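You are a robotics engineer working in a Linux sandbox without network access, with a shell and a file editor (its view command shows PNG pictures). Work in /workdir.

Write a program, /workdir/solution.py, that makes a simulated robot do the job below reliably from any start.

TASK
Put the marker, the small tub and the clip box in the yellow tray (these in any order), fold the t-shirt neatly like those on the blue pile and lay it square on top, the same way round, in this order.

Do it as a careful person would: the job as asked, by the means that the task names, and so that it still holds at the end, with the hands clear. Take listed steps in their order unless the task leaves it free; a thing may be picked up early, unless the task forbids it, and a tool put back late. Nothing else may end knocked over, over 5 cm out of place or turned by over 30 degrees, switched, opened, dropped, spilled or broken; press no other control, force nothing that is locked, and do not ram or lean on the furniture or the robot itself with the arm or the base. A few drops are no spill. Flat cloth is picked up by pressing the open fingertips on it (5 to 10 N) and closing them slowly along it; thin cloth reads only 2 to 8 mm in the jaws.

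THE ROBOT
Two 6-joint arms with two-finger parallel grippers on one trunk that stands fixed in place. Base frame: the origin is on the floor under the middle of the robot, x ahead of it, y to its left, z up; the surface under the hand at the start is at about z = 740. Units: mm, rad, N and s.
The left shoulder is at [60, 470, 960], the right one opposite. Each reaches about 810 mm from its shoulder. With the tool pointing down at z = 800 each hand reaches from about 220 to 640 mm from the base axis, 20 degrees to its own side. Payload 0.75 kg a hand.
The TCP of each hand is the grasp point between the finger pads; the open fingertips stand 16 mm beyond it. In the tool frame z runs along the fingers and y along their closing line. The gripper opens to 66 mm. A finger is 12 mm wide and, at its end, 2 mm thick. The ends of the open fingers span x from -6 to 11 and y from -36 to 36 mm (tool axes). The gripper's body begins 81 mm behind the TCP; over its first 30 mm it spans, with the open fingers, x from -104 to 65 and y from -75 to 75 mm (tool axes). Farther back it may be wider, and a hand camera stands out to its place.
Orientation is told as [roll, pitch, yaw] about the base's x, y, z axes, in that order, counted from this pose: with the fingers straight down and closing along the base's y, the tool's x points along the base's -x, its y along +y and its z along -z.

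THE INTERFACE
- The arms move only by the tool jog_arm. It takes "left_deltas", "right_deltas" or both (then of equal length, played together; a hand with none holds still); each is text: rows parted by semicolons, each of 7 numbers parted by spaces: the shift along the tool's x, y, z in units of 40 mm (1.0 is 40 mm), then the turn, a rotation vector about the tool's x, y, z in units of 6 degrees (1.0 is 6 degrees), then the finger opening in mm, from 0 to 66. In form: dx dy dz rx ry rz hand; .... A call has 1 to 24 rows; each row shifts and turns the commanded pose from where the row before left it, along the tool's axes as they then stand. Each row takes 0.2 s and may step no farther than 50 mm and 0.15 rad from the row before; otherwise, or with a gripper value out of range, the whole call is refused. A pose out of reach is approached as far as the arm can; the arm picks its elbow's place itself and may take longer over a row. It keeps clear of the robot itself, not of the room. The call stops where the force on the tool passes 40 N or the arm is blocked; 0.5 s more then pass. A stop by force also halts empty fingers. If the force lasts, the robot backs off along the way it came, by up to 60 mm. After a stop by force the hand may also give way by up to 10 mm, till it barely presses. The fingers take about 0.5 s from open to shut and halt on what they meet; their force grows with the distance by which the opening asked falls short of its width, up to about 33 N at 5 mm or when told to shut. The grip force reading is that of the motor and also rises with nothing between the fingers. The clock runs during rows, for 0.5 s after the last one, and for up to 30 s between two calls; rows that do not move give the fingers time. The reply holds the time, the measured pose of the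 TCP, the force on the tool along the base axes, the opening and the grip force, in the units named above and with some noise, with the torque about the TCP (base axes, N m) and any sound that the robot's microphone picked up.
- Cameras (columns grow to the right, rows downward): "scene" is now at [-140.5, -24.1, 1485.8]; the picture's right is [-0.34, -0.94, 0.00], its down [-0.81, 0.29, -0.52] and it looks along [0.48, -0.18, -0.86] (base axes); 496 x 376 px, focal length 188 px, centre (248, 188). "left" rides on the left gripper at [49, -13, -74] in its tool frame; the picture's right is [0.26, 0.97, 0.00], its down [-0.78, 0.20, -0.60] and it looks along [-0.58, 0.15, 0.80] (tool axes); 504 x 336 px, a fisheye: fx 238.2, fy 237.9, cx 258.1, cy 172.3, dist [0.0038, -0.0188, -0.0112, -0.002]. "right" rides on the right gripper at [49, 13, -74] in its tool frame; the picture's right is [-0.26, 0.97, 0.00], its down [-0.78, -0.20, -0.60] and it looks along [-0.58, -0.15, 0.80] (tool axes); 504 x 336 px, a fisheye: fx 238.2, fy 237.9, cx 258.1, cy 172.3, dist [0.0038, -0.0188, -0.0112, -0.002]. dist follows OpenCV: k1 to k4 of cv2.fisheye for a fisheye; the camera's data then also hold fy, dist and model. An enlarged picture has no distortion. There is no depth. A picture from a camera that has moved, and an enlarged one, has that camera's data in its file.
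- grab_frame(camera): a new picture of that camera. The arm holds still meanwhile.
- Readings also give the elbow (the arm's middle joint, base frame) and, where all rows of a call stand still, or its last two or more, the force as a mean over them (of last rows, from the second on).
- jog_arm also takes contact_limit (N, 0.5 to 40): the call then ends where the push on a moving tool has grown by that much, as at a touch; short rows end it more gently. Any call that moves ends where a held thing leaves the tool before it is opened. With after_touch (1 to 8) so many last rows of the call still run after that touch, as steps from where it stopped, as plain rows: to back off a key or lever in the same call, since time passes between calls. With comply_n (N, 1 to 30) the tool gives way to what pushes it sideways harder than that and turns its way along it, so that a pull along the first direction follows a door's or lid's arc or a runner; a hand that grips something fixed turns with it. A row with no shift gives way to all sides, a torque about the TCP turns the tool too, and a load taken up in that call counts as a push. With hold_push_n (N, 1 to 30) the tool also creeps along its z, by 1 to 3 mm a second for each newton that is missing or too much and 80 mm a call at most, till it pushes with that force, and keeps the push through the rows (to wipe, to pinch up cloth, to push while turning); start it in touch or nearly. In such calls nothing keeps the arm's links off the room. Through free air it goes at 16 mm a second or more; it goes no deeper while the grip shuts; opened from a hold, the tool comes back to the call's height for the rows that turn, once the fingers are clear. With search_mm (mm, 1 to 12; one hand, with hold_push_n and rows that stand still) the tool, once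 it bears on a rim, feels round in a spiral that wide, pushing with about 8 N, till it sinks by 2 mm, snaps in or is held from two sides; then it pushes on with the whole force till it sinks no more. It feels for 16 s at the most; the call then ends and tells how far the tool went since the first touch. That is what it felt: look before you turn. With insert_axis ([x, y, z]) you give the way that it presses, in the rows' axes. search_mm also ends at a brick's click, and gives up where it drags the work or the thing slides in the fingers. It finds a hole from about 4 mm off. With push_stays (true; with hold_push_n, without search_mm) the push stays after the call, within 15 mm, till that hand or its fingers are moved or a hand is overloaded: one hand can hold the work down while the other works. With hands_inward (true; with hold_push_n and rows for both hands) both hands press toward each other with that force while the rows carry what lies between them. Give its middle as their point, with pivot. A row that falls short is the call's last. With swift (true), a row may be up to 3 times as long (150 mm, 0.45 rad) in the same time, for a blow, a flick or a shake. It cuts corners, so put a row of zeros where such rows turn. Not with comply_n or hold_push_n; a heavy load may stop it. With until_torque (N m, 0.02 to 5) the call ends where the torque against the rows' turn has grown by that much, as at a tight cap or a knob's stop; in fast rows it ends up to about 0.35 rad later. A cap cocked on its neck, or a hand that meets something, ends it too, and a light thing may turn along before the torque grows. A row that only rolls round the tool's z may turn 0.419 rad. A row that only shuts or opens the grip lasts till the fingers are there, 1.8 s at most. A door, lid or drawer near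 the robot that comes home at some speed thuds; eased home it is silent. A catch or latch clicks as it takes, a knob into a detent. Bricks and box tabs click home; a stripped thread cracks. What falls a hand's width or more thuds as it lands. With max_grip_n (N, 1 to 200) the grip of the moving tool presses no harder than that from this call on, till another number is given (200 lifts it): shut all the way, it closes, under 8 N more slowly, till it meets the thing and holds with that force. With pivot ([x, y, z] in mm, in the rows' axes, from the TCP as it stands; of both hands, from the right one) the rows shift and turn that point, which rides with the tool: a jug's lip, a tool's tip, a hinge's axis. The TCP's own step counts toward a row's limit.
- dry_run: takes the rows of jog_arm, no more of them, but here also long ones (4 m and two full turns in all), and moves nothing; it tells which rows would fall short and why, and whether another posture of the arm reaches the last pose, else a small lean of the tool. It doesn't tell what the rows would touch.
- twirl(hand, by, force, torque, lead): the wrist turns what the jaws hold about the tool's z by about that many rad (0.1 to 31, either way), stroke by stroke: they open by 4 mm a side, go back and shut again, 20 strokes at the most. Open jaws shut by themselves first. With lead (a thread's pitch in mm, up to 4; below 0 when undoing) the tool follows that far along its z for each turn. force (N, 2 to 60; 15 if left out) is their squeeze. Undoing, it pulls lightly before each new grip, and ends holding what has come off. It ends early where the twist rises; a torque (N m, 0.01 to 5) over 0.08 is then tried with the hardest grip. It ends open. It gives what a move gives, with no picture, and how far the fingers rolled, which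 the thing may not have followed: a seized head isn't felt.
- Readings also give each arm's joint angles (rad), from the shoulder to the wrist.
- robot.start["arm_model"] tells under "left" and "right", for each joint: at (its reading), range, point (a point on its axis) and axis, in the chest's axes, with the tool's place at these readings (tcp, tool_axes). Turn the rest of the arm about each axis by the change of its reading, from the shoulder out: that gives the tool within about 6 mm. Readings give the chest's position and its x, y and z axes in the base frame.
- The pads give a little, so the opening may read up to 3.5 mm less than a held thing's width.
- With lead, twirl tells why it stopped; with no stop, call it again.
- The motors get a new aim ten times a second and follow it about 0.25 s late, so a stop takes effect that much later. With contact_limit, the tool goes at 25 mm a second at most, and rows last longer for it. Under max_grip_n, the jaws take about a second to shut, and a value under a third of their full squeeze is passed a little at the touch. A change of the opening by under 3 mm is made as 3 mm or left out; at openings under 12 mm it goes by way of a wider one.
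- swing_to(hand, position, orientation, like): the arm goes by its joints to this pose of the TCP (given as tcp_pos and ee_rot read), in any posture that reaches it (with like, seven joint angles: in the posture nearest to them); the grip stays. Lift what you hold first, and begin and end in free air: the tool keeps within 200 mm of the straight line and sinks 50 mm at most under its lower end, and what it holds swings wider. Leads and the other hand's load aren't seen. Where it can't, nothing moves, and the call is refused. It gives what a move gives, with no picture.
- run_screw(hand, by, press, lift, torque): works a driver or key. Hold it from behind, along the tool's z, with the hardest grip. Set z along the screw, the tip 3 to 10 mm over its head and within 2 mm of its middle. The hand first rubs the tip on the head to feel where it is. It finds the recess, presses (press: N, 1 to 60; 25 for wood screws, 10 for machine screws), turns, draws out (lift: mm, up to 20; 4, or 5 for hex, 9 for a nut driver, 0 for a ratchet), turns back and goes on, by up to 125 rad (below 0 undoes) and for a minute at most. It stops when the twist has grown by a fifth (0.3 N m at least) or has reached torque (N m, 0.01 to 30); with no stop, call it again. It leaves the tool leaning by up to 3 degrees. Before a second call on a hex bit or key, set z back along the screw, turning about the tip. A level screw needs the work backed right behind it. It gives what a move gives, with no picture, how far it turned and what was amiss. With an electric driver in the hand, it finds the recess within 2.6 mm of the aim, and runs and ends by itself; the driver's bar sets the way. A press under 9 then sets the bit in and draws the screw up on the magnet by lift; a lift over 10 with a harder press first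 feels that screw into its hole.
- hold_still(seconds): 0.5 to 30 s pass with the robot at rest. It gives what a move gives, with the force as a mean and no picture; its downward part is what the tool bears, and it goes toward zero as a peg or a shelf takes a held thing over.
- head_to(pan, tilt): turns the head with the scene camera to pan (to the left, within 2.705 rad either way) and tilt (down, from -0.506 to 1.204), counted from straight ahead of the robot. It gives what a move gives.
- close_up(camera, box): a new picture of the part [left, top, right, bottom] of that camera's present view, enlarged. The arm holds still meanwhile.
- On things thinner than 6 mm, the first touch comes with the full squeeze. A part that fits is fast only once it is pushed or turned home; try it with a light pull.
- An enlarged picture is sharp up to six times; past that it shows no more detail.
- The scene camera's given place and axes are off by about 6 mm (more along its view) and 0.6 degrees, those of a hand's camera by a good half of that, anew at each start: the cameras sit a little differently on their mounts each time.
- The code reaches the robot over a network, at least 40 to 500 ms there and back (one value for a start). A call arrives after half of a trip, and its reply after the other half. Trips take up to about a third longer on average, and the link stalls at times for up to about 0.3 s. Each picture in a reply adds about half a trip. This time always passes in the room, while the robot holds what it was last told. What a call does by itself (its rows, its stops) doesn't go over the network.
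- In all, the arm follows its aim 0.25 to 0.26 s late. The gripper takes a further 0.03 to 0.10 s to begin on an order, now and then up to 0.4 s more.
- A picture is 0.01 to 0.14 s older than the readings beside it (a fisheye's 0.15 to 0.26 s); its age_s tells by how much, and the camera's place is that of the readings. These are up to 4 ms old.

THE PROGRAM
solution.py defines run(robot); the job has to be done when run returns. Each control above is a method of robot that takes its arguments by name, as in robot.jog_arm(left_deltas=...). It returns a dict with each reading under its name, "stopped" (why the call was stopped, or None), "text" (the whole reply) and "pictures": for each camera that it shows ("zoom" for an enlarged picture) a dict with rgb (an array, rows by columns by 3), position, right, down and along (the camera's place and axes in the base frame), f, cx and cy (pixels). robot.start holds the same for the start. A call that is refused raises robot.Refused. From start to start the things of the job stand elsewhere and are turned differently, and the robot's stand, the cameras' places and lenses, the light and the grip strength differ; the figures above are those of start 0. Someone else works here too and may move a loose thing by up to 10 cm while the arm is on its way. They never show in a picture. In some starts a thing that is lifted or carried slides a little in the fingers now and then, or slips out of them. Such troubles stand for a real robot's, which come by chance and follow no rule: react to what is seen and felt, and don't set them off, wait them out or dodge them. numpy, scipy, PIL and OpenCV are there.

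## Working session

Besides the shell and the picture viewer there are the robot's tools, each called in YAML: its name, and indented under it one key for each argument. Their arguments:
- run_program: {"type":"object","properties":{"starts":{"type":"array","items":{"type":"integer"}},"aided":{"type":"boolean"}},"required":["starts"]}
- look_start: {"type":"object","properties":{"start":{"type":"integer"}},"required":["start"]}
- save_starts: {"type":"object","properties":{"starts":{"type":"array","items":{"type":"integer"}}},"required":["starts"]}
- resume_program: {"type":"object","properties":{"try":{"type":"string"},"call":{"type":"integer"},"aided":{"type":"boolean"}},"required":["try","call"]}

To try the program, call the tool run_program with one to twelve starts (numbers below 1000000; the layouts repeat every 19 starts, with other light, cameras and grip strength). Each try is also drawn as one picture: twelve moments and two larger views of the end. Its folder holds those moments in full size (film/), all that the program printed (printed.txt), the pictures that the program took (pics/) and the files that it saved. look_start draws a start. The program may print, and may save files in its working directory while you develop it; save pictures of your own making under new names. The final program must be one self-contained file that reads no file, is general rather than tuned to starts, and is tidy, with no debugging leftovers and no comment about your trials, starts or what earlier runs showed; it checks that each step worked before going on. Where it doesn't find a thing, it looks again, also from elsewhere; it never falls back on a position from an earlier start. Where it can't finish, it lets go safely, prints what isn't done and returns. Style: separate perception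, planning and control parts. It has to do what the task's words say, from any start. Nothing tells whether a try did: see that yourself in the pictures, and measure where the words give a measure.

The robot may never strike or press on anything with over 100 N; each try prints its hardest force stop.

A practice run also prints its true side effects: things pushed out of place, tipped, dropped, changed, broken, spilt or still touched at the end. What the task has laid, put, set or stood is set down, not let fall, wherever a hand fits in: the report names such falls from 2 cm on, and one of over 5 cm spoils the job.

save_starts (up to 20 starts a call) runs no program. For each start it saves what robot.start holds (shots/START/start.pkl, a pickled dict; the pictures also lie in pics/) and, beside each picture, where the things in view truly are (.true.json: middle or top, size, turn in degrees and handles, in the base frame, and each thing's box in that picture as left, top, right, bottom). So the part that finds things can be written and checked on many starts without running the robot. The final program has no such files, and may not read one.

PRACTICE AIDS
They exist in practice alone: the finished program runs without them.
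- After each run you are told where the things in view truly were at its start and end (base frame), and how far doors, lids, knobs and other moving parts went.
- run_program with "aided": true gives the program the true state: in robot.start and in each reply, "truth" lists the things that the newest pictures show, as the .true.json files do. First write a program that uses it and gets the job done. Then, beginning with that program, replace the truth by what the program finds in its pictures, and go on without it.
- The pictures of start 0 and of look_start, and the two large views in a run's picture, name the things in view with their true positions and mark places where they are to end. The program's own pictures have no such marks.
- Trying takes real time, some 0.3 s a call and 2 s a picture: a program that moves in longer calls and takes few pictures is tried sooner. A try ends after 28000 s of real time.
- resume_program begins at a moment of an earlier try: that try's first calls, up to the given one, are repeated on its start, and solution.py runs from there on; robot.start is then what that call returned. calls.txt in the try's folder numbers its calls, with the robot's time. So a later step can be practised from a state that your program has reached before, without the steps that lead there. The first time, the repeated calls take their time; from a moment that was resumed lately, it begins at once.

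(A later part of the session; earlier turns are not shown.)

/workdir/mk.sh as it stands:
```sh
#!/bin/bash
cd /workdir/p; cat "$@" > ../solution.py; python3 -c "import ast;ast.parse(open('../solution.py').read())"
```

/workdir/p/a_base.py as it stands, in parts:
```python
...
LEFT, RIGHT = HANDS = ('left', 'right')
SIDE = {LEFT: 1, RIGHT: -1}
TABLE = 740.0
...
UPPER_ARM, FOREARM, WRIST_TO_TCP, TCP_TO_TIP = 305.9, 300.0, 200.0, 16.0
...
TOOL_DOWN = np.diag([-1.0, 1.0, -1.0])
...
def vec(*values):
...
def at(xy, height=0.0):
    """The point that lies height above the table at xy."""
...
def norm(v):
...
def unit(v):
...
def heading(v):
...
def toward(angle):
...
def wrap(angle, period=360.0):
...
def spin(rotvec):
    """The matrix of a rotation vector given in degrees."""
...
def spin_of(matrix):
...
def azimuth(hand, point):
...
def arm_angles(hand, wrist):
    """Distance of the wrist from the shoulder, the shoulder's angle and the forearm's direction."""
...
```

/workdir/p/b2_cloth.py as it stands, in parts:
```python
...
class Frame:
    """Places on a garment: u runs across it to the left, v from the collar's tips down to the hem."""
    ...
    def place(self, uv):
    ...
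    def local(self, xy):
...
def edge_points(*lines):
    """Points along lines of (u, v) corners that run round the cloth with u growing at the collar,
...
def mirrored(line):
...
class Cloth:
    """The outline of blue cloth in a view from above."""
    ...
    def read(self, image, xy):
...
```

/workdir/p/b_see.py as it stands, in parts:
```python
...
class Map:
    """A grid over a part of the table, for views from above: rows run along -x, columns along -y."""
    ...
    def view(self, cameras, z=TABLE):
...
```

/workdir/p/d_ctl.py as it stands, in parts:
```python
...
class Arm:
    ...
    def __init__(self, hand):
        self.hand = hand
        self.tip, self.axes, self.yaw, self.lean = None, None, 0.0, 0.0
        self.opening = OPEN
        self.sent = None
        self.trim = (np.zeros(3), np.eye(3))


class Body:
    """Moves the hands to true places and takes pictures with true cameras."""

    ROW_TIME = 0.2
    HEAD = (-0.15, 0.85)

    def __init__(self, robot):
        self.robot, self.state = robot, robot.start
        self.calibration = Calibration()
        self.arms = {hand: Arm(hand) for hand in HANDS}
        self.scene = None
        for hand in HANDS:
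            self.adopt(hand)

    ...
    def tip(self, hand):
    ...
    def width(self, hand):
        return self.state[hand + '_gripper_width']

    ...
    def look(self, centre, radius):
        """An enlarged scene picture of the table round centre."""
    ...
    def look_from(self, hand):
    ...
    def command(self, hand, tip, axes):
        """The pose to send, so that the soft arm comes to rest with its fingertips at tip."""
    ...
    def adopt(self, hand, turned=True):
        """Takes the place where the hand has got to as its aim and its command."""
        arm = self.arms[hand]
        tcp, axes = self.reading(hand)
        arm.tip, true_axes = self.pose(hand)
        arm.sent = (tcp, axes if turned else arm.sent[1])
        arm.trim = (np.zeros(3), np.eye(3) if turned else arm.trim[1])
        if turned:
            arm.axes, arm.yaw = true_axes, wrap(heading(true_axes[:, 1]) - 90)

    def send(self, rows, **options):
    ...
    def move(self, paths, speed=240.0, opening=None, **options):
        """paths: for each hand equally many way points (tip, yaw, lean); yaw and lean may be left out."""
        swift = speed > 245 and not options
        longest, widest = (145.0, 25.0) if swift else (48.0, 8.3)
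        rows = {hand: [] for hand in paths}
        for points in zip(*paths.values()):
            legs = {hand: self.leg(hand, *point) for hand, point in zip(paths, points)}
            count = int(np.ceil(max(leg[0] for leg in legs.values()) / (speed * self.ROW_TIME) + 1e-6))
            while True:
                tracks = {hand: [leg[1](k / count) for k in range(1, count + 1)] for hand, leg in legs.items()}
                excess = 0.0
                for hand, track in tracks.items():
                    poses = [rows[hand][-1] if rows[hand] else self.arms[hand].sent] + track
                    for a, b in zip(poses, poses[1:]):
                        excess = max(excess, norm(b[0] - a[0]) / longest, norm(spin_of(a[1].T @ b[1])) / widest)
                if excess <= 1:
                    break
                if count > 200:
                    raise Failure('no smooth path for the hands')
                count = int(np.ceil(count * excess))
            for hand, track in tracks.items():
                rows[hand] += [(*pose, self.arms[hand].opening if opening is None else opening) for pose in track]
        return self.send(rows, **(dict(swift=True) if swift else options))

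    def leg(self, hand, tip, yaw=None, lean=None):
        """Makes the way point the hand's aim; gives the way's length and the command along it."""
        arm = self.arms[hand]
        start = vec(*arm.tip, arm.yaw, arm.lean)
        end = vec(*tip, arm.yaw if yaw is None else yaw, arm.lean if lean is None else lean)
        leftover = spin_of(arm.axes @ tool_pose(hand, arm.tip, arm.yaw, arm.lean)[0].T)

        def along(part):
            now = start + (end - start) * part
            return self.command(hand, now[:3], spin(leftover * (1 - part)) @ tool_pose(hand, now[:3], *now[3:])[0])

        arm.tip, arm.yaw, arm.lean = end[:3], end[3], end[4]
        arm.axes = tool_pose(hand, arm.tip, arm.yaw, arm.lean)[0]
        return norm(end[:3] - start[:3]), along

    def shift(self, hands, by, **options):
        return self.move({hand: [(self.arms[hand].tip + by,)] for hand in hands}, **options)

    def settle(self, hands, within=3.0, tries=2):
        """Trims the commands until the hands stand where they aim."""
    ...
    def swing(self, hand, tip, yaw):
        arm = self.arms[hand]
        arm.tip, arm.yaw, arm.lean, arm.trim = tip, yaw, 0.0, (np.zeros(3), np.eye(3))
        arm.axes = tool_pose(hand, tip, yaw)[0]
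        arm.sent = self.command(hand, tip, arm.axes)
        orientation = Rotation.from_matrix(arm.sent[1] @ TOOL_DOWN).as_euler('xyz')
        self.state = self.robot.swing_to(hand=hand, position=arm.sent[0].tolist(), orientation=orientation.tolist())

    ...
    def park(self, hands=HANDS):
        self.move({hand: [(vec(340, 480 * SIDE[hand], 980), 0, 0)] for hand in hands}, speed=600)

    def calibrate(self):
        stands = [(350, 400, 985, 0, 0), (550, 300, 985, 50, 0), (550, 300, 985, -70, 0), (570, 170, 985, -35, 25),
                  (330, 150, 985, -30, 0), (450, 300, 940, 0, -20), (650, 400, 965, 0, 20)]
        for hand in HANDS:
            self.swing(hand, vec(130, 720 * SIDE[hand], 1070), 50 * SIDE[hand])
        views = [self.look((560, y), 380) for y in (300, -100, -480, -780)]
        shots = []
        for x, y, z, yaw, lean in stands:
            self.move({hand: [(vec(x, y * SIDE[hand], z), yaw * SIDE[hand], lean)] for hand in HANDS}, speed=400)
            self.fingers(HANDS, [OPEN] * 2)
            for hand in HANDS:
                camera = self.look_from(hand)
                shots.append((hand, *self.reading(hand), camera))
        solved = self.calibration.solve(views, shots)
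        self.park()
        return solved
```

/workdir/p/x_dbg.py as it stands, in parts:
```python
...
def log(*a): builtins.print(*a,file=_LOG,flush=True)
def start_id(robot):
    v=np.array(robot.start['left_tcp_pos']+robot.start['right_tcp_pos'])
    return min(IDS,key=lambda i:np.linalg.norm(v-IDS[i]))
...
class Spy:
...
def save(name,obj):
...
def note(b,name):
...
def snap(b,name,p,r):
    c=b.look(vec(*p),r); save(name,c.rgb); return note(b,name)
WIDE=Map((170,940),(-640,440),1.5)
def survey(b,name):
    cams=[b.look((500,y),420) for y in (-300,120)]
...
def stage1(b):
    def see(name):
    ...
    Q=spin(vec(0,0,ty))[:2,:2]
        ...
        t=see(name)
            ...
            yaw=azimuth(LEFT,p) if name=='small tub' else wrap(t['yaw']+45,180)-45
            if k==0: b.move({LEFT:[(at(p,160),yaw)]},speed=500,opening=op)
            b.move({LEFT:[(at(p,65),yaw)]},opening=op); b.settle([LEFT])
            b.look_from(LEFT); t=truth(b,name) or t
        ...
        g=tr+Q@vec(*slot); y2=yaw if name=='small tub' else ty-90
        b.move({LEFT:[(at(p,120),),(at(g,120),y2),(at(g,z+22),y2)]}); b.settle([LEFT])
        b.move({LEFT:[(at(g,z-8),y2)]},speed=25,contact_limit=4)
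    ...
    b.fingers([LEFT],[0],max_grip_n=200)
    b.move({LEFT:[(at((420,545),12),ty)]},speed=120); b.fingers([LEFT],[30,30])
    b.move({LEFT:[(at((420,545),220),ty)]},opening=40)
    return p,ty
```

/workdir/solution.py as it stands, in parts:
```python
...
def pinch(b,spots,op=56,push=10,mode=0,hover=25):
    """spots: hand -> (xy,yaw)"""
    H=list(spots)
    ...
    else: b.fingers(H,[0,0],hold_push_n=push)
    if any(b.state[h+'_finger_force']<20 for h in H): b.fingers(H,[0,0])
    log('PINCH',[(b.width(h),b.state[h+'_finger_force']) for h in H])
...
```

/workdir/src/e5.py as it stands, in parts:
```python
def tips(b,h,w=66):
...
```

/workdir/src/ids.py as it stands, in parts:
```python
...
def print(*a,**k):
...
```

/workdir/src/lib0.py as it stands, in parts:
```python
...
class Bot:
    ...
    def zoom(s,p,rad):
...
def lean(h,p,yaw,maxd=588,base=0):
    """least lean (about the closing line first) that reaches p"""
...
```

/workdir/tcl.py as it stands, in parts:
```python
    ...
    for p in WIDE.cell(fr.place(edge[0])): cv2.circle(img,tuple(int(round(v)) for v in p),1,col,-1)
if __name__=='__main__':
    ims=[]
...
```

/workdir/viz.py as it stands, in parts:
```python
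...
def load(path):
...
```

View /workdir/tmp/a.png

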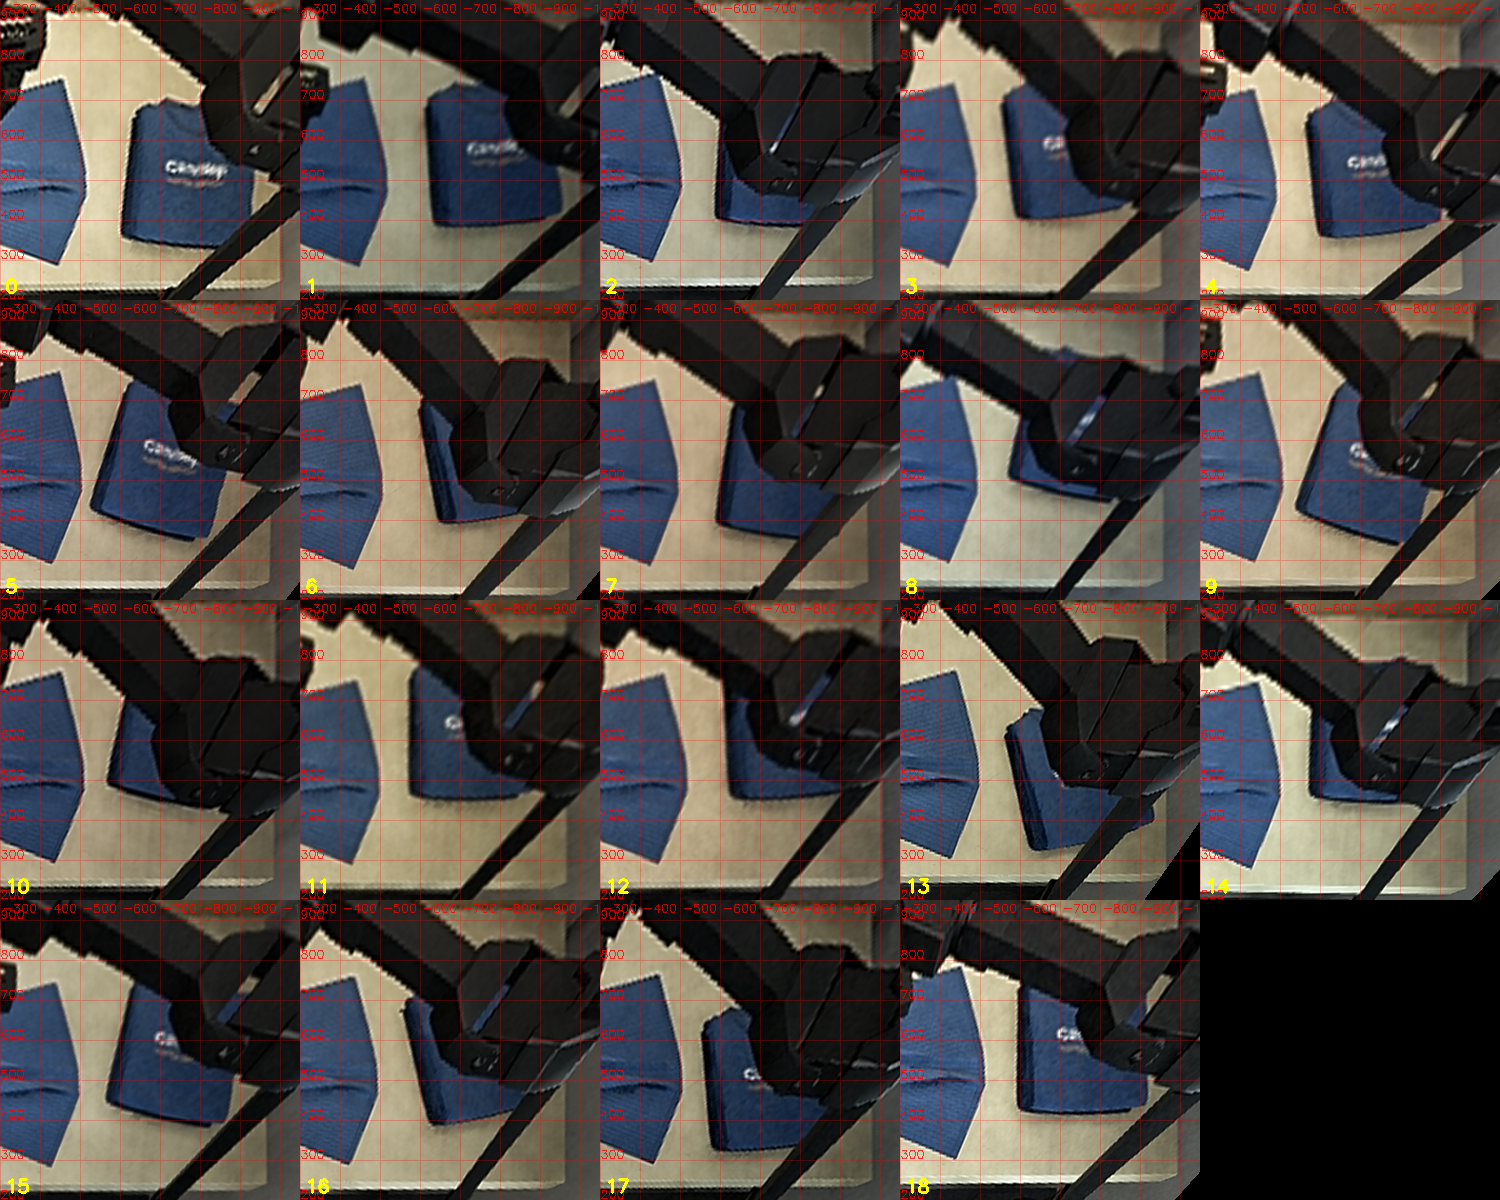

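```bash
cd /workdir && cat > p/c_plan.py <<'EOF'

# ---------------------------------------------------------------- planning: tool poses

WRIST_REACH = 592.0
UPRIGHT = np.zeros(2)
LEANS = np.arange(-60.0, 130.0, 0.25)


def tool_axes(yaw, tilt):
    """tilt is the direction in which the fingers point away from straight down, as long as the angle."""
    return spin(vec(tilt[1], -tilt[0], 0)) @ spin(vec(0, 0, yaw)) @ TOOL_DOWN


def nearest_tilt(hand, tip, wanted, way):
    """The tilt that the arm allows, changed from the wanted one along way, and by how much even that is beyond it."""
    tilts = wanted + np.outer(LEANS, way)
    angles = np.radians(norm(tilts)) + 1e-9
    fingers = np.c_[np.radians(tilts) * (np.sin(angles) / angles)[:, None], -np.cos(angles)]
    distance, shoulder, forearm = arm_angles(hand, tip - (WRIST_TO_TCP + TCP_TO_TIP) * fingers)
    outward = toward(azimuth(hand, tip))
    bend = np.subtract(*(np.arctan2(v[:, :2] @ outward, -v[:, 2]) for v in (forearm, fingers)))
    steepest = 45 + 0.5 * max(tip[2] - TABLE - 20, 0)
    beyond = (np.maximum(distance - WRIST_REACH, 0) + 200 * np.maximum(shoulder - 1.17, 0)
              + 100 * np.maximum(bend - 2.0, 0) + 10 * np.maximum(norm(tilts) - steepest, 0))
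    best = np.argmin(beyond + 20 * np.maximum(0.6 - bend, 0) + 0.1 * abs(LEANS))
    return tilts[best], beyond[best]


def tool_pose(hand, tip, yaw, tilt=UPRIGHT):
    """Tool axes for the fingertips at tip, leaning outward as far as the reach needs it."""
    return tool_axes(yaw, nearest_tilt(hand, tip, tilt, toward(azimuth(hand, tip)))[0])


def level_tilt(hand, tip, yaw, lean=0.0):
    """The tilt about the closing line, which keeps both fingertips level, and by how much it is beyond the arm."""
    way = toward(yaw) * (1 if toward(yaw) @ toward(azimuth(hand, tip)) > 0 else -1)
    return nearest_tilt(hand, tip, lean * way, way)

EOF
python3 - <<'EOF'
s=open('p/d_ctl.py').read()
s=s.replace("self.tip, self.axes, self.yaw, self.lean = None, None, 0.0, 0.0","self.tip, self.axes, self.yaw, self.tilt = None, None, 0.0, UPRIGHT")
s=s.replace("""            arm.axes, arm.yaw = true_axes, wrap(heading(true_axes[:, 1]) - 90)
""","""            fingers = true_axes[:, 2]
            arm.axes, arm.tilt = true_axes, unit(fingers[:2]) * heading((-fingers[2], norm(fingers[:2])))
            arm.yaw += spin_of(tool_axes(arm.yaw, arm.tilt).T @ true_axes) @ vec(0, 0, -1)
""")
s=s.replace("(tip, yaw, lean); yaw and lean may be left out","(tip, yaw, tilt); yaw and tilt may be left out")
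a=s.index("    def leg("); b=s.index("    def shift(")
s=s[:a]+'''    def leg(self, hand, tip, yaw=None, tilt=None):
        """Makes the way point the hand's aim; gives the way's length and the command along it."""
        arm = self.arms[hand]
        start = vec(*arm.tip, arm.yaw, *arm.tilt)
        end = vec(*tip, arm.yaw if yaw is None else yaw, *(arm.tilt if tilt is None else tilt))
        leftover = spin_of(arm.axes @ tool_pose(hand, arm.tip, arm.yaw, arm.tilt).T)

        def along(part):
            now = start + (end - start) * part
            return self.command(hand, now[:3], spin(leftover * (1 - part)) @ tool_pose(hand, now[:3], now[3], now[4:]))

        arm.tip, arm.yaw, arm.tilt = end[:3], end[3], end[4:]
        arm.axes = tool_pose(hand, arm.tip, arm.yaw, arm.tilt)
        return norm(end[:3] - start[:3]), along

'''+s[b:]
s=s.replace("arm.tip, arm.yaw, arm.lean, arm.trim = tip, yaw, 0.0,","arm.tip, arm.yaw, arm.tilt, arm.trim = tip, yaw, UPRIGHT,")
s=s.replace("arm.axes = tool_pose(hand, tip, yaw)[0]","arm.axes = tool_pose(hand, tip, yaw)")
s=s.replace("[(vec(340, 480 * SIDE[hand], 980), 0, 0)]","[(vec(340, 480 * SIDE[hand], 980), 0, UPRIGHT)]")
s=s.replace("""            self.move({hand: [(vec(x, y * SIDE[hand], z), yaw * SIDE[hand], lean)] for hand in HANDS}, speed=400)
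""","""            tips = {hand: vec(x, y * SIDE[hand], z) for hand in HANDS}
            self.move({hand: [(tip, yaw * SIDE[hand], lean * toward(azimuth(hand, tip)))] for hand, tip in tips.items()}, speed=400)
""")
open('p/d_ctl.py','w').write(s)
s=open('p/x_dbg.py').read()
s=s.replace("""            if k==0: b.move({LEFT:[(at(p,160),yaw)]},speed=500,opening=op)
            b.move({LEFT:[(at(p,65),yaw)]},opening=op)""","""            tl=level_tilt(LEFT,at(p,z),yaw)[0]
            if k==0: b.move({LEFT:[(at(p,160),yaw,tl)]},speed=500,opening=op)
            b.move({LEFT:[(at(p,65),yaw,tl)]},opening=op)""")
s=s.replace("(at(g,120),y2),","(at(g,120),y2,UPRIGHT),")
s=s.replace("""    b.move({LEFT:[(at((420,545),12),ty)]},speed=120); b.fingers([LEFT],[30,30])
    b.move({LEFT:[(at((420,545),220),ty)]},opening=40)
""","""    b.move({LEFT:[(at((460,500),12),ty),(at((700,535),12),ty)]},speed=120); b.fingers([LEFT],[30,30])
    b.move({LEFT:[(at((680,535),120),ty)]},opening=40); log(see('yellow tray'))
""")
s=s.replace("WIDE=Map((170,940),(-640,440),1.5)","WIDE=Map((170,940),(-640,440),1.5)\nMID=Map((170,700),(-330,420),1.0)")
open('p/x_dbg.py','w').write(s)
EOF
cat > p/c2_shirt.py <<'EOF'

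SHIRT_LENGTH = 681.0
HALF_HEM = 245.0
TOP_HALF, HEM_HALF = 140.0, 129.0
COLLAR_LINE = [(0, 23), (45, 17), (77, 0), (86, 17)]
NECK = edge_points(mirrored(COLLAR_LINE + [(206, 62)]), COLLAR_LINE + [(170, 48)])
FOLDED_NECK = edge_points(mirrored(COLLAR_LINE + [(125, 31)]), COLLAR_LINE + [(125, 31)])
FAR_HEM = edge_points([(100, SHIRT_LENGTH), (-170, SHIRT_LENGTH)], [(-HALF_HEM + 3, 600), (-HALF_HEM + 10, 400)])
FAR_FOLD_HEM = edge_points([(100, SHIRT_LENGTH), (-HEM_HALF, SHIRT_LENGTH), (-HEM_HALF - 5, 400)])
EOF
cat > p/x_lib.py <<'EOF'
def down_axis(b,H): return unit(sum(b.arms[h].axes.T@vec(0,0,-1) for h in H)).tolist()
def pinch(b,spots,op=56,push=10,hover=28,least=2.8,base=0,lean={}):
    """spots: hand -> (xy,yaw)"""
    H=list(spots)
    T={h:level_tilt(h,at(p,base),y,lean.get(h,0)) for h,(p,y) in spots.items()}; log('tilts',T)
    b.move({h:[(at(p,base+130),y,T[h][0])] for h,(p,y) in spots.items()},speed=500,opening=op)
    for attempt in range(3):
        b.move({h:[(at(spots[h][0],base+hover),)] for h in H},opening=op); b.settle(H)
        b.move({h:[(at(spots[h][0],base+2),)] for h in H},speed=100)
        o=dict(hold_push_n=push,insert_axis=down_axis(b,H))
        for k in range(3):
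            z=[b.tip(h)[2] for h in H]
            b.fingers(H,[op]*3,**o)
            if all(b.state[h+'_force'][2]>0.6*push or zz-b.tip(h)[2]<1.5 for h,zz in zip(H,z)): break
        b.fingers(H,[0,0],**o)
        b.shift(H,vec(0,0,30),speed=60)
        log('PINCH',[(h,b.width(h),b.state[h+'_finger_force']) for h in H])
        H=[h for h in H if b.width(h)<least]
        if not H or attempt==2: break
        op=66; push=12
        b.fingers(H,[op]*2)
def letgo(b,H=HANDS,op=40):
    b.fingers(H,[op]*2)
    b.move({h:[(b.arms[h].tip-b.arms[h].axes[:,2]*40+vec(0,0,15),),(b.arms[h].tip-b.arms[h].axes[:,2]*60+vec(0,0,110),)] for h in H},speed=300)
def two(pts,y0,sp,yl=0,yr=0):
    return {LEFT:[(vec(x,y0+sp/2,TABLE+z),yl,UPRIGHT) for x,z in pts],RIGHT:[(vec(x,y0-sp/2,TABLE+z),yr,UPRIGHT) for x,z in pts]}
def pair(rows,yl=0,yr=0):
    return {LEFT:[(vec(r[0],r[1],TABLE+r[2]),yl) for r in rows],RIGHT:[(vec(r[3],r[4],TABLE+r[5]),yr) for r in rows]}
def cloth(b,name,ignore=None):
    return Cloth(WIDE,survey(b,name),WIDE.xy[...,1]<-518 if ignore is None else ignore)
def find(c,edge,angles=range(60,121,3),**k):
    fr,s=c.find(edge,angles,**k); log('FIND',fr.origin,round(fr.angle,1),round(s,2)); return fr
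def release(b,op=40,press=False):
    if press:
        o=dict(hold_push_n=4,insert_axis=down_axis(b,HANDS))
        b.fingers(HANDS,[0]*4,**o); b.fingers(HANDS,[20,35,50,60],**o)
    else: b.fingers(HANDS,[op]*2)
    b.move({h:[(b.arms[h].tip+vec(0,0,45),),(b.arms[h].tip+vec(0,0,130)-40*b.arms[h].axes[:,2]*vec(1,1,0),)] for h in HANDS},speed=300)
def piles(b):
    P=sorted([t for t in b.robot.truth or [] if t['name'].startswith('folded')],key=lambda t:-t['centre'][2])
    log('PILE',[(t['centre'],t['yaw']) for t in P]); return P
def pile_frame(b,where):
    c=b.look(where,300); save('zoom_pile',dict(cam=c.__dict__,truth=b.robot.truth)); P=piles(b)
    if not P:
        b.move({RIGHT:[(at(vec(*where)-vec(60,0),300),0,UPRIGHT)]},speed=500); b.look_from(RIGHT); P=piles(b)
    return Frame(P[0]['centre'][:2],P[0]['yaw']+90)
def close_view(b,name,centre,z):
    c=b.look(centre,330); save('mid_'+name,MID.view([c],TABLE+z)); save('zoom_'+name,dict(cam=c.__dict__,truth=b.robot.truth)); note(b,name)
EOF
cat > p/x3.py <<'EOF'
STARTS=[0,2,3,4,6,7,9,10,11,12,13,16]
def strip(b):
    pinch(b,{LEFT:((420,-8),-50),RIGHT:((334,-403),-23)},hover=35,least=1.5)
    sp=535; y0=-80
    p=two([(480,680)],y0,sp); p[LEFT].insert(0,(vec(430,40,950),-50)); p[RIGHT].insert(0,(vec(350,-400,950),0))
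    b.move(p,speed=400)
    b.move(two([(300,560),(205,540),(215,260),(300,100)],y0,sp))
    b.move(pair([(720,200,100,620,-310,70),(735,200,25,660,-305,20)]))
    letgo(b); b.park(); c=cloth(b,'B1')
    neck=find(c,NECK); hem=find(c,FAR_HEM)
    pinch(b,{LEFT:(neck.place((-TOP_HALF,64)),neck.angle-180),RIGHT:(hem.place((-HEM_HALF,655)),hem.angle-180)})
    y0=-176; sp=605
    p=two([(480,200)],y0+70,sp,-90,-90); q=two([(215,400),(215,250),(300,110),(505,60),(553,15)],y0,sp,-90,-90)
    p={h:p[h]+q[h] for h in HANDS}; p[RIGHT][-1][0][0]-=8
    b.move(p)
    release(b); b.park(); c=cloth(b,'far')
    neck=find(c,FOLDED_NECK); hem=find(c,FAR_FOLD_HEM)
    P={LEFT:neck.place((TOP_HALF,64)),RIGHT:hem.place((HEM_HALF,655))}
    pinch(b,{LEFT:(P[LEFT],neck.angle-180),RIGHT:(P[RIGHT],hem.angle-180)})
    top=220; d=unit(P[LEFT]-P[RIGHT]); m=(P[LEFT]+P[RIGHT])/2; a=toward(heading(d)-90)
    b.move({h:[(at(m+SIDE[h]*d*300+a*x,z),) for x,z in ((40,80),(top-25,top))] for h in HANDS},speed=200)
    b.move({h:[(at(m+SIDE[h]*d*300+a*x,z),) for x,z in ((70,90),(5,15))] for h in HANDS},speed=150)
    release(b); b.park(); return cloth(b,'near')
def run(robot):
    k=STARTS.index(start_id(robot))
    U=[108,128][k%2]; press=k//2%2; slack=[35,20,5][k//4]; V=85
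    log('VARIANT',U,press,slack)
    b=Body(robot); log('cal',b.calibrate(),time.time()-_T0); c=b.calibration
    save('cal',(c.scene,c.arm,c.mount))
    home=pile_frame(b,(560,-740))
    stage1(b); b.park(); note(b,'ready')
    c=strip(b)
    neck=find(c,FOLDED_NECK); half=U-slack/2; hang=SHIRT_LENGTH-V-10
    def grasp(neck,psi,**o):
        pinch(b,{h:(neck.place((SIDE[h]*U,V)),neck.angle+psi[h]) for h in HANDS},op=60,least=4.4,**o)
    def go(rows,psi,**o):
        b.move({h:[(at(Frame(c,ang).place((SIDE[h]*half,0)),z),ang+psi[h],UPRIGHT) for c,ang,z in rows] for h in HANDS},**o)
    def zlay(fold,ang,base,psi,name,top=378):
        a=toward(ang); hem=SHIRT_LENGTH-15-top
        go([(fold+a*(hem+15),ang,base+hang+35)],psi,speed=200); b.fingers(HANDS,[0]*3)
        snap(b,name+'hang',(*(fold+a*hem),1050),400)
        go([(fold+a*(hem+15),ang,base+hang+5),(fold+a*(hem-25),ang,base+hang-30),(fold-a*0,ang,base+hang-hem-10)],psi,speed=160)
        snap(b,name+'half',(*(fold+a*150),900),400)
        L=top-V-5
        go([(fold+a*50,ang,base+L-25),(fold+a*(L-90),ang,base+130),(fold+a*(L-10),ang,base+50),(fold+a*L,ang,base+28)],psi,speed=160)
        snap(b,name+'laid',(*(fold+a*200),800),330)
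        release(b,50,press); b.park()
    psi={LEFT:-141,RIGHT:-39}
    grasp(neck,psi,lean={LEFT:20})
    m=neck.place((0,V))
    go([(m+vec(0,-15),neck.angle,70),((420,20),80,200),((420,-30),55,360),((420,-10),20,520),((430,30),0,630),((470,130),0,630)],psi,speed=200)
    zlay(vec(215,195),0,0,psi,'park')
    close_view(b,'parked',(400,190),15)
    # fetch the pile
    pile=pile_frame(b,home.origin); goal=Frame((400,-135),0)
    for attempt in range(3):
        grip=(0,25); p=pile.place(grip); yaw=azimuth(RIGHT,p) if attempt==0 else 20; tl=level_tilt(RIGHT,at(p,39),yaw)[0]
        b.move({RIGHT:[(at(p,170),yaw,tl)]},speed=500,opening=66); b.move({RIGHT:[(at(p,65),)]}); b.settle([RIGHT])
        b.move({RIGHT:[(at(p,38),)]},speed=100)
        b.fingers([RIGHT],[66]*4,hold_push_n=8,insert_axis=down_axis(b,[RIGHT]))
        z=b.arms[RIGHT].tip[2]-TABLE; turn=goal.angle-pile.angle
        b.move({RIGHT:[(at(goal.place(grip),z),yaw+turn,spin(vec(0,0,turn))[:2,:2]@tl)]},speed=120,hold_push_n=8,insert_axis=down_axis(b,[RIGHT]))
        b.adopt(RIGHT,turned=False); b.shift([RIGHT],vec(0,0,120)); b.park([RIGHT])
        pile=pile_frame(b,goal.origin)
        if norm(pile.origin-goal.origin)<25 and abs(pile.angle)<8: break
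    c=cloth(b,'both',Frame(pile.origin,pile.angle).local(WIDE.xy)[...,0]<165)
    neck=find(c,FOLDED_NECK,range(-30,31,3))
    psi={LEFT:-50,RIGHT:50}
    grasp(neck,psi)
    m=neck.place((0,V))
    go([(m-vec(10,0),neck.angle,70),(m-vec(170,0),0,250),((300,170),0,350),((430,140),0,550),((450,100),0,660)],psi,speed=200)
    zlay(pile.place((0,186)),pile.angle,39,psi,'final')
    close_view(b,'onpile',pile.origin,50); piles(b)
    # push back
    def push(hand,pile,by):
        n=-pile.axes[0]; p=pile.place((143,0))-unit(by)*0+pile.axes[1]*(-(by@pile.axes[1])/(by@n)*120)
        yaw=pile.angle-90; tl=n*15
        b.move({hand:[(at(p-n*45,180),yaw,tl)]},speed=500,opening=66); b.move({hand:[(at(p-n*45,40),)]}); b.settle([hand])
        b.move({hand:[(at(p-n*45,9),)]},speed=100); b.settle([hand])
        b.move({hand:[(at(p,9),),(at(p+by,9),)]},speed=100)
        b.move({hand:[(at(p+by-n*30,15),),(at(p+by-n*50,180),)]}); b.park([hand])
    push(LEFT,pile,vec(30,-150))
    P=pile_frame(b,pile.origin+vec(30,-150)); close_view(b,'push1',P.origin,50)
    push(RIGHT,P,home.origin-P.origin)
    pile_frame(b,home.origin); snap(b,'end',(*home.origin,780),280)
EOF
./mk.sh a_base.py b_see.py b2_cloth.py c_plan.py c2_shirt.py d_ctl.py x_dbg.py x_lib.py x3.py
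cat > mock.py <<'EOF'
import sys,os,pickle,json,runpy,numpy as np,glob,cv2
from scipy.spatial.transform import Rotation as Rot
from viz import load
R0=np.diag([-1.,1,-1])
class Refused(Exception): pass
class Mock:
    Refused=Refused
    def __init__(s,st):
        s.start=pickle.load(open(f'/workdir/shots/{st}/start.pkl','rb')); s.truth=json.load(open(f'/workdir/shots/{st}/pics/000_scene.true.json'))['things']; s.start['truth']=s.truth
        s.p={h:np.array(s.start[h+'_tcp_pos']) for h in('left','right')}; s.R={h:Rot.from_euler('xyz',s.start[h+'_ee_rot']).as_matrix()@R0 for h in s.p}; s.w={h:66 for h in s.p}; s.t=0
        s.z=[load(f) for f in sorted(glob.glob('/workdir/runs/008_start0/pics/*zoom.png'))]; s.k=0; s.j6={h:None for h in s.p}
    def rep(s):
        r=dict(s.start,stopped=None,t=s.t,pictures={})
        for h in s.p: r.update({h+'_tcp_pos':list(s.p[h]),h+'_ee_rot':list(Rot.from_matrix(s.R[h]@R0).as_euler('xyz')),h+'_gripper_width':max(s.w[h],5),h+'_finger_force':33 if s.w[h]<4 else 0})
        return r
    def jog_arm(s,swift=False,**k):
        for h in s.p:
            if h+'_deltas' not in k: continue
            rows=np.array([[float(x) for x in r.split()] for r in k[h+'_deltas'].split(';')]); assert len(rows)<=24
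            worst=(0,)
            for r in rows:
                m=3 if swift else 1
                assert np.linalg.norm(r[:3])*40<=50*m and np.linalg.norm(r[3:6])*np.radians(6)<=.15*m and 0<=r[6]<=66,r
                s.p[h]=s.p[h]+s.R[h]@r[:3]*40; s.R[h]=s.R[h]@Rot.from_rotvec(r[3:6]*np.radians(6)).as_matrix(); s.w[h]=r[6]
                d=np.linalg.norm(s.p[h]-200*s.R[h][:,2]-[60,470 if h=='left' else -470,960])
                worst=max(worst,(d,tuple(s.p[h].round().tolist())))
            if worst[0]>603: print('REACH',h,worst[1],round(worst[0]),'t',round(s.t))
        s.t+=.2*len(rows)+.7; return s.rep()
    def swing_to(s,hand,position,orientation): s.p[hand]=np.array(position); s.R[hand]=Rot.from_euler('xyz',orientation).as_matrix()@R0; return s.rep()
    def head_to(s,**k): return s.rep()
    def hold_still(s,**k): return s.rep()
    def grab_frame(s,camera): return dict(pictures={camera:load('/workdir/runs/003_start0/pics/010_scene.png') if camera=='scene' else s.start['pictures'][camera]},truth=s.truth)
    def close_up(s,camera,box): s.k+=1; return dict(pictures={'zoom':s.z[(s.k-1)%4]},truth=s.truth)
os.makedirs('tmp/mock',exist_ok=True); os.chdir('tmp/mock')
for st in sys.argv[1:]:
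    g={'__name__':'sol'}; exec(compile(open('/workdir/solution.py').read(),'/workdir/solution.py','exec'),g); g['Calibration'].solve=lambda *a:True
    exec(open('/workdir/fake.py').read(),g)
    m=Mock(int(st)); g['run'](m); print(st,'ok',round(m.t))
EOF
cat > fake.py <<'EOF'
Cloth.__init__=lambda *a,**k:None
_F=[((410,305),97)]*2+[((420,178),90)]*3+[((590,195),0)]
Cloth.find=lambda s,e,angles,**k:(Frame(*_F.pop(0)),1.)
pile_frame=lambda b,w:Frame(w,0)
EOF
python3 mock.py 0 2 && cut -c1-200 tmp/mock/log.txt | sed -n '/## near/,$p'
```

```text
REACH right (509.0, 93.0, 1364.0) 627 t 152
REACH right (509.0, 93.0, 1364.0) 627 t 154
REACH right (509.0, 93.0, 1334.0) 613 t 155
REACH left (507.0, -33.0, 1402.0) 610 t 200
REACH left (507.0, -33.0, 1402.0) 610 t 204
0 ok 244
REACH right (509.0, 73.0, 1363.0) 614 t 152
REACH right (509.0, 73.0, 1363.0) 614 t 154
2 ok 243
## near call 121 t 136.69999999999996 {'centre': [543.0, -171.0, 757.0], 'corners': [[378.0, -31.0, 749.0], [291.0, -436.0, 742.0], [769.0, -450.0, 742.0], [664.0, 1.0, 742.0]], 'top_z': 820.0, 'own_c
FIND [420. 178.] 90 1.0
tilts {'left': (array([ 4.7, -5.8]), np.float64(0.0)), 'right': (array([28.3, 35. ]), np.float64(32.11413556739417))}
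  #122 t=138.8 r=1 n=7 {'swift': True} L[292.  93. 873.] e[-0. -0.  3.] a[0. 0. 0.] F[ 0. -1. -0.] w60.0 R[548.  93. 879.] e[-0.  0.  9.] a[0. 0. 0.] F[0. 0. 0.] w60.0 
  #123 t=140.1 r=1 n=3 {} L[292.  93. 771.] e[-0. -0.  3.] a[0. 0. 0.] F[ 0. -1. -0.] w60.0 R[548.  93. 777.] e[-0.  0.  9.] a[0. 0. 0.] F[0. 0. 0.] w60.0 
  #124 t=141.0 r=1 n=1 {} L[292.  93. 768.] e[-0.  0. -0.] a[ 0. -0.  0.] F[ 0. -1. -0.] w60.0 R[548.  93. 768.] e[-0.  0.  0.] a[-0.  0. -0.] F[0. 0. 0.] w60.0 
  #125 t=142.1 r=1 n=2 {} L[292.  93. 742.] e[-0. -0. -0.] a[ 0. -0.  0.] F[ 0. -1. -0.] w60.0 R[548.  93. 742.] e[-0. -0.  0.] a[-0.  0.  0.] F[0. 0. 0.] w60.0 
  #126 t=143.4 r=1 n=3 {'hold_push_n': 10, 'insert_axis': [0.4422886899854631, -3.0146409381828247e-18, 0.8968727410591196]} L[292.  93. 742.] e[-0. -0. -0.] a[ 0. -0.  0.] F[ 0. -1. -0.] w60.0 R[548.
  #127 t=144.5 r=1 n=2 {'hold_push_n': 10, 'insert_axis': [0.4422886899854631, -3.0146409381828247e-18, 0.8968727410591196]} L[292.  93. 742.] e[0. 0. 0.] a[ 0. -0.  0.] F[ 0. -1. -0.] w5 R[548.  93. 
  #128 t=145.8 r=1 n=3 {} L[292.  93. 775.] e[-0.  0.  3.] a[ 0. -0.  0.] F[ 0. -1. -0.] w5 R[548.  93. 781.] e[0. 0. 9.] a[-0.  0.  0.] F[0. 0. 0.] w5 
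PINCH [('left', 5, 33), ('right', 5, 33)]
  #130 t=152.4 r=1 n=26 {} L[ 470.  240. 1374.] e[ 0. -0.  4.] a[ 0. -0. -0.] F[ 0. -1. -0.] w5 R[ 470.   19. 1377.] e[ 0. -0.  7.] a[-0. -0.  0.] F[0. 0. 0.] w5 
  #131 t=154.1 r=1 n=5 {} L[ 518.  305. 1365.] e[ 0. -0.  4.] a[-0.  0. -0.] F[ 0. -1. -0.] w5 R[ 518.   85. 1369.] e[-0.  0.  8.] a[-0. -0.  0.] F[0. 0. 0.] w5 
  #132 t=155.4 r=1 n=3 {} L[ 518.  305. 1365.] e[ 0. -0.  4.] a[-0.  0. -0.] F[ 0. -1. -0.] w5 R[ 518.   85. 1369.] e[-0.  0.  8.] a[-0. -0.  0.] F[0. 0. 0.] w5 
## parkhang call 133 t 155.39999999999998 {'centre': [543.0, -171.0, 757.0], 'corners': [[378.0, -31.0, 749.0], [291.0, -436.0, 742.0], [769.0, -450.0, 742.0], [664.0, 1.0, 742.0]], 'top_z': 820.0, 'o
  #134 t=159.9 r=1 n=19 {} L[ 215.  305. 1028.] e[ 0. -0.  0.] a[-0.  0. -0.] F[ 0. -1. -0.] w5 R[ 215.   84. 1034.] e[-0. -0.  6.] a[-0.  0.  0.] F[0. 0. 0.] w5 
## parkhalf call 135 t 159.89999999999998 {'centre': [543.0, -171.0, 757.0], 'corners': [[378.0, -31.0, 749.0], [291.0, -436.0, 742.0], [769.0, -450.0, 742.0], [664.0, 1.0, 742.0]], 'top_z': 820.0, 'o
  #136 t=163.4 r=1 n=14 {} L[503. 305. 772.] e[ 0. -0.  4.] a[-0.  0. -0.] F[ 0. -1. -0.] w5 R[503.  84. 776.] e[-0. -0.  8.] a[-0.  0.  0.] F[0. 0. 0.] w5 
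## parklaid call 137 t 163.39999999999998 {'centre': [543.0, -171.0, 757.0], 'corners': [[378.0, -31.0, 749.0], [291.0, -436.0, 742.0], [769.0, -450.0, 742.0], [664.0, 1.0, 742.0]], 'top_z': 820.0, 'o
  #138 t=164.5 r=1 n=2 {} L[503. 305. 772.] e[ 0. -0.  4.] a[-0.  0. -0.] F[ 0. -1. -0.] w50.0 R[503.  84. 776.] e[-0. -0.  8.] a[-0.  0.  0.] F[0. 0. 0.] w50.0 
  #139 t=165.8 r=1 n=3 {'swift': True} L[503. 305. 902.] e[ 0. -0.  4.] a[-0.  0. -0.] F[ 0. -1. -0.] w50.0 R[489.  67. 906.] e[-0. -0.  8.] a[-0.  0.  0.] F[0. 0. 0.] w50.0 
  #140 t=167.7 r=1 n=6 {'swift': True} L[340. 480. 980.] e[ 0. -0.  0.] a[-0.  0. -0.] F[ 0. -1. -0.] w50.0 R[ 340. -480.  980.] e[ 0. -0.  0.] a[-0.  0.  0.] F[0. 0. 0.] w50.0 
## parked call 141 t 167.7 {'centre': [543.0, -171.0, 757.0], 'corners': [[378.0, -31.0, 749.0], [291.0, -436.0, 742.0], [769.0, -450.0, 742.0], [664.0, 1.0, 742.0]], 'top_z': 820.0, 'own_corners': [[
  #142 t=169.2 r=1 n=4 {'swift': True} R[ 535. -740.  915.] e[ 0. -0.  5.] a[-0.  0.  0.] F[0. 0. 0.] w66.0 
  #143 t=170.5 r=1 n=3 {} R[ 535. -740.  810.] e[ 0. -0.  5.] a[-0.  0.  0.] F[0. 0. 0.] w66.0 
  #144 t=171.4 r=1 n=1 {} R[ 535. -740.  805.] e[-0.  0. -0.] a[-0. -0. -0.] F[0. 0. 0.] w66.0 
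  #145 t=172.5 r=1 n=2 {} R[ 535. -740.  778.] e[-0.  0. -0.] a[-0. -0. -0.] F[0. 0. 0.] w66.0 
  #146 t=174.0 r=1 n=4 {'hold_push_n': 8, 'insert_axis': [0.0, 0.0, 0.9999999989999999]} R[ 535. -740.  778.] e[-0.  0. -0.] a[-0. -0. -0.] F[0. 0. 0.] w66.0 
  #148 t=180.8 r=1 n=27 {'hold_push_n': 8, 'insert_axis': [0.0, 0.0, 0.9999999989999999]} R[ 375. -135.  782.] e[-0. -0.  4.] a[-0. -0. -0.] F[0. 0. 0.] w66.0 
  #149 t=182.1 r=1 n=3 {} R[ 375. -135.  905.] e[0. 0. 4.] a[-0. -0. -0.] F[0. 0. 0.] w66.0 
  #150 t=183.4 r=1 n=3 {'swift': True} R[ 340. -480.  980.] e[0. 0. 0.] a[-0. -0.  0.] F[0. 0. 0.] w66.0 
## both call 152 t 183.40000000000003 {'centre': [543.0, -171.0, 757.0], 'corners': [[378.0, -31.0, 749.0], [291.0, -436.0, 742.0], [769.0, -450.0, 742.0], [664.0, 1.0, 742.0]], 'top_z': 820.0, 'own_c
FIND [590. 195.] 0 1.0
tilts {'left': (array([ 0., -0.]), np.float64(0.0)), 'right': (array([20.7, 24.7]), np.float64(0.0))}
  #153 t=185.3 r=1 n=6 {'swift': True} L[505. 323. 874.] e[ 0. -0.  4.] a[-0.  0. -0.] F[ 0. -1. -0.] w60.0 R[505.  67. 878.] e[-0.  0.  8.] a[-0. -0.  0.] F[0. 0. 0.] w60.0 
  #154 t=186.6 r=1 n=3 {} L[505. 323. 772.] e[ 0. -0.  4.] a[-0.  0. -0.] F[ 0. -1. -0.] w60.0 R[505.  67. 776.] e[-0.  0.  8.] a[-0. -0.  0.] F[0. 0. 0.] w60.0 
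  #155 t=187.5 r=1 n=1 {} L[505. 323. 768.] e[ 0.  0. -0.] a[-0. -0.  0.] F[ 0. -1. -0.] w60.0 R[505.  67. 768.] e[-0. -0. -0.] a[ 0. -0.  0.] F[0. 0. 0.] w60.0 
  #156 t=188.6 r=1 n=2 {} L[505. 323. 742.] e[ 0.  0. -0.] a[-0. -0.  0.] F[ 0. -1. -0.] w60.0 R[505.  67. 742.] e[-0. -0. -0.] a[ 0. -0.  0.] F[0. 0. 0.] w60.0 
  #157 t=189.9 r=1 n=3 {'hold_push_n': 10, 'insert_axis': [0.2777338457367382, 2.5117541711083015e-18, 0.9606580608579353]} L[505. 323. 742.] e[ 0.  0. -0.] a[-0. -0.  0.] F[ 0. -1. -0.] w60.0 R[505. 
  #158 t=191.0 r=1 n=2 {'hold_push_n': 10, 'insert_axis': [0.2777338457367382, 2.5117541711083015e-18, 0.9606580608579353]} L[505. 323. 742.] e[0. 0. 0.] a[-0. -0.  0.] F[ 0. -1. -0.] w5 R[505.  67. 7
  #159 t=192.3 r=1 n=3 {} L[505. 323. 776.] e[-0.  0.  4.] a[-0. -0.  0.] F[ 0. -1. -0.] w5 R[505.  67. 780.] e[0. 0. 8.] a[ 0. -0.  0.] F[0. 0. 0.] w5 
PINCH [('left', 5, 33), ('right', 5, 33)]
  #161 t=198.7 r=1 n=25 {} L[ 450.  210. 1403.] e[ 0. -0.  3.] a[-0. -0.  0.] F[ 0. -1. -0.] w5 R[ 450.  -10. 1406.] e[0. 0. 6.] a[ 0. -0. -0.] F[0. 0. 0.] w5 
  #162 t=203.0 r=1 n=18 {} L[ 517.  -25. 1408.] e[ 0. -0.  8.] a[-0. -0.  0.] F[ 0. -1. -0.] w5 R[ 517. -245. 1404.] e[0. 0. 4.] a[ 0. -0. -0.] F[0. 0. 0.] w5 
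  #163 t=204.3 r=1 n=3 {} L[ 517.  -25. 1408.] e[ 0. -0.  8.] a[-0. -0.  0.] F[ 0. -1. -0.] w5 R[ 517. -245. 1404.] e[0. 0. 4.] a[ 0. -0. -0.] F[0. 0. 0.] w5 
## finalhang call 164 t 204.3000000000001 {'centre': [543.0, -171.0, 757.0], 'corners': [[378.0, -31.0, 749.0], [291.0, -436.0, 742.0], [769.0, -450.0, 742.0], [664.0, 1.0, 742.0]], 'top_z': 820.0, 'o
  #165 t=208.6 r=1 n=18 {} L[ 214.  -25. 1072.] e[ 0. -0.  5.] a[ 0. -0.  0.] F[ 0. -1. -0.] w5 R[ 214. -245. 1067.] e[0. 0. 0.] a[ 0.  0. -0.] F[0. 0. 0.] w5 
## finalhalf call 166 t 208.6000000000001 {'centre': [543.0, -171.0, 757.0], 'corners': [[378.0, -31.0, 749.0], [291.0, -436.0, 742.0], [769.0, -450.0, 742.0], [664.0, 1.0, 742.0]], 'top_z': 820.0, 'o
  #167 t=212.1 r=1 n=14 {} L[502. -25. 815.] e[ 0. -0.  8.] a[-0. -0.  0.] F[ 0. -1. -0.] w5 R[ 502. -245.  811.] e[0. 0. 4.] a[ 0.  0. -0.] F[0. 0. 0.] w5 
## finallaid call 168 t 212.1000000000001 {'centre': [543.0, -171.0, 757.0], 'corners': [[378.0, -31.0, 749.0], [291.0, -436.0, 742.0], [769.0, -450.0, 742.0], [664.0, 1.0, 742.0]], 'top_z': 820.0, 'o
  #169 t=213.2 r=1 n=2 {} L[502. -25. 815.] e[ 0. -0.  8.] a[-0. -0.  0.] F[ 0. -1. -0.] w50.0 R[ 502. -245.  811.] e[0. 0. 4.] a[ 0.  0. -0.] F[0. 0. 0.] w50.0 
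  #170 t=214.5 r=1 n=3 {'swift': True} L[493. -14. 944.] e[ 0. -0.  7.] a[-0. -0.  0.] F[ 0. -1. -0.] w50.0 R[ 502. -245.  941.] e[0. 0. 4.] a[ 0.  0. -0.] F[0. 0. 0.] w50.0 
  #171 t=216.2 r=1 n=5 {'swift': True} L[340. 480. 980.] e[ 0. -0.  0.] a[-0. -0.  0.] F[ 0. -1. -0.] w50.0 R[ 340. -480.  980.] e[0. 0. 0.] a[ 0.  0. -0.] F[0. 0. 0.] w50.0 
## onpile call 172 t 216.2000000000001 {'centre': [543.0, -171.0, 757.0], 'corners': [[378.0, -31.0, 749.0], [291.0, -436.0, 742.0], [769.0, -450.0, 742.0], [664.0, 1.0, 742.0]], 'top_z': 820.0, 'own_
PILE []
  #173 t=217.9 r=2 n=5 {'swift': True} L[376.  53. 925.] e[ 0. -0.  5.] a[-0. -0.  0.] F[ 0. -1. -0.] w66.0 
  #174 t=219.2 r=2 n=3 {} L[376.  53. 785.] e[ 0. -0.  5.] a[-0. -0.  0.] F[ 0. -1. -0.] w66.0 
  #175 t=220.1 r=2 n=1 {} L[376.  53. 780.] e[-0. -0.  0.] a[ 0. -0.  0.] F[ 0. -1. -0.] w66.0 
  #176 t=221.2 r=2 n=2 {} L[376.  53. 749.] e[-0. -0. -0.] a[ 0. -0.  0.] F[ 0. -1. -0.] w66.0 
  #177 t=224.1 r=2 n=11 {} L[ 406. -142.  752.] e[ 0. -0.  3.] a[ 0.  0. -0.] F[ 0. -1. -0.] w66.0 
  #178 t=226.0 r=2 n=6 {} L[406. -92. 923.] e[ 0. -0.  3.] a[ 0.  0. -0.] F[ 0. -1. -0.] w66.0 
  #179 t=227.7 r=2 n=5 {'swift': True} L[340. 480. 975.] e[ 0. -0. -5.] a[ 0.  0. -0.] F[ 0. -1. -0.] w66.0 
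## push1 call 180 t 227.7000000000001 {'centre': [543.0, -171.0, 757.0], 'corners': [[378.0, -31.0, 749.0], [291.0, -436.0, 742.0], [769.0, -450.0, 742.0], [664.0, 1.0, 742.0]], 'top_z': 820.0, 'own_c
  #181 t=229.2 r=2 n=4 {'swift': True} R[396. -97. 924.] e[0. 0. 4.] a[ 0.  0. -0.] F[0. 0. 0.] w66.0 
  #182 t=230.5 r=2 n=3 {} R[396. -97. 784.] e[0. 0. 4.] a[ 0.  0. -0.] F[0. 0. 0.] w66.0 
  #183 t=231.4 r=2 n=1 {} R[396. -97. 780.] e[-0. -0. -0.] a[0. 0. 0.] F[0. 0. 0.] w66.0 
  #184 t=232.5 r=2 n=2 {} R[396. -97. 749.] e[-0. -0. -0.] a[0. 0. 0.] F[0. 0. 0.] w66.0 
  #186 t=239.3 r=2 n=27 {} R[ 526. -597.  749.] e[ 0.  0. -0.] a[0. 0. 0.] F[0. 0. 0.] w66.0 
  #187 t=241.0 r=2 n=5 {} R[ 526. -547.  919.] e[ 0.  0. -1.] a[0. 0. 0.] F[0. 0. 0.] w66.0 
  #188 t=242.5 r=2 n=4 {'swift': True} R[ 340. -480.  976.] e[ 0.  0. -4.] a[ 0. -0. -0.] F[0. 0. 0.] w66.0 
## end call 189 t 242.5000000000001 {'centre': [543.0, -171.0, 757.0], 'corners': [[378.0, -31.0, 749.0], [291.0, -436.0, 742.0], [769.0, -450.0, 742.0], [664.0, 1.0, 742.0]], 'top_z': 820.0, 'own_cor
```

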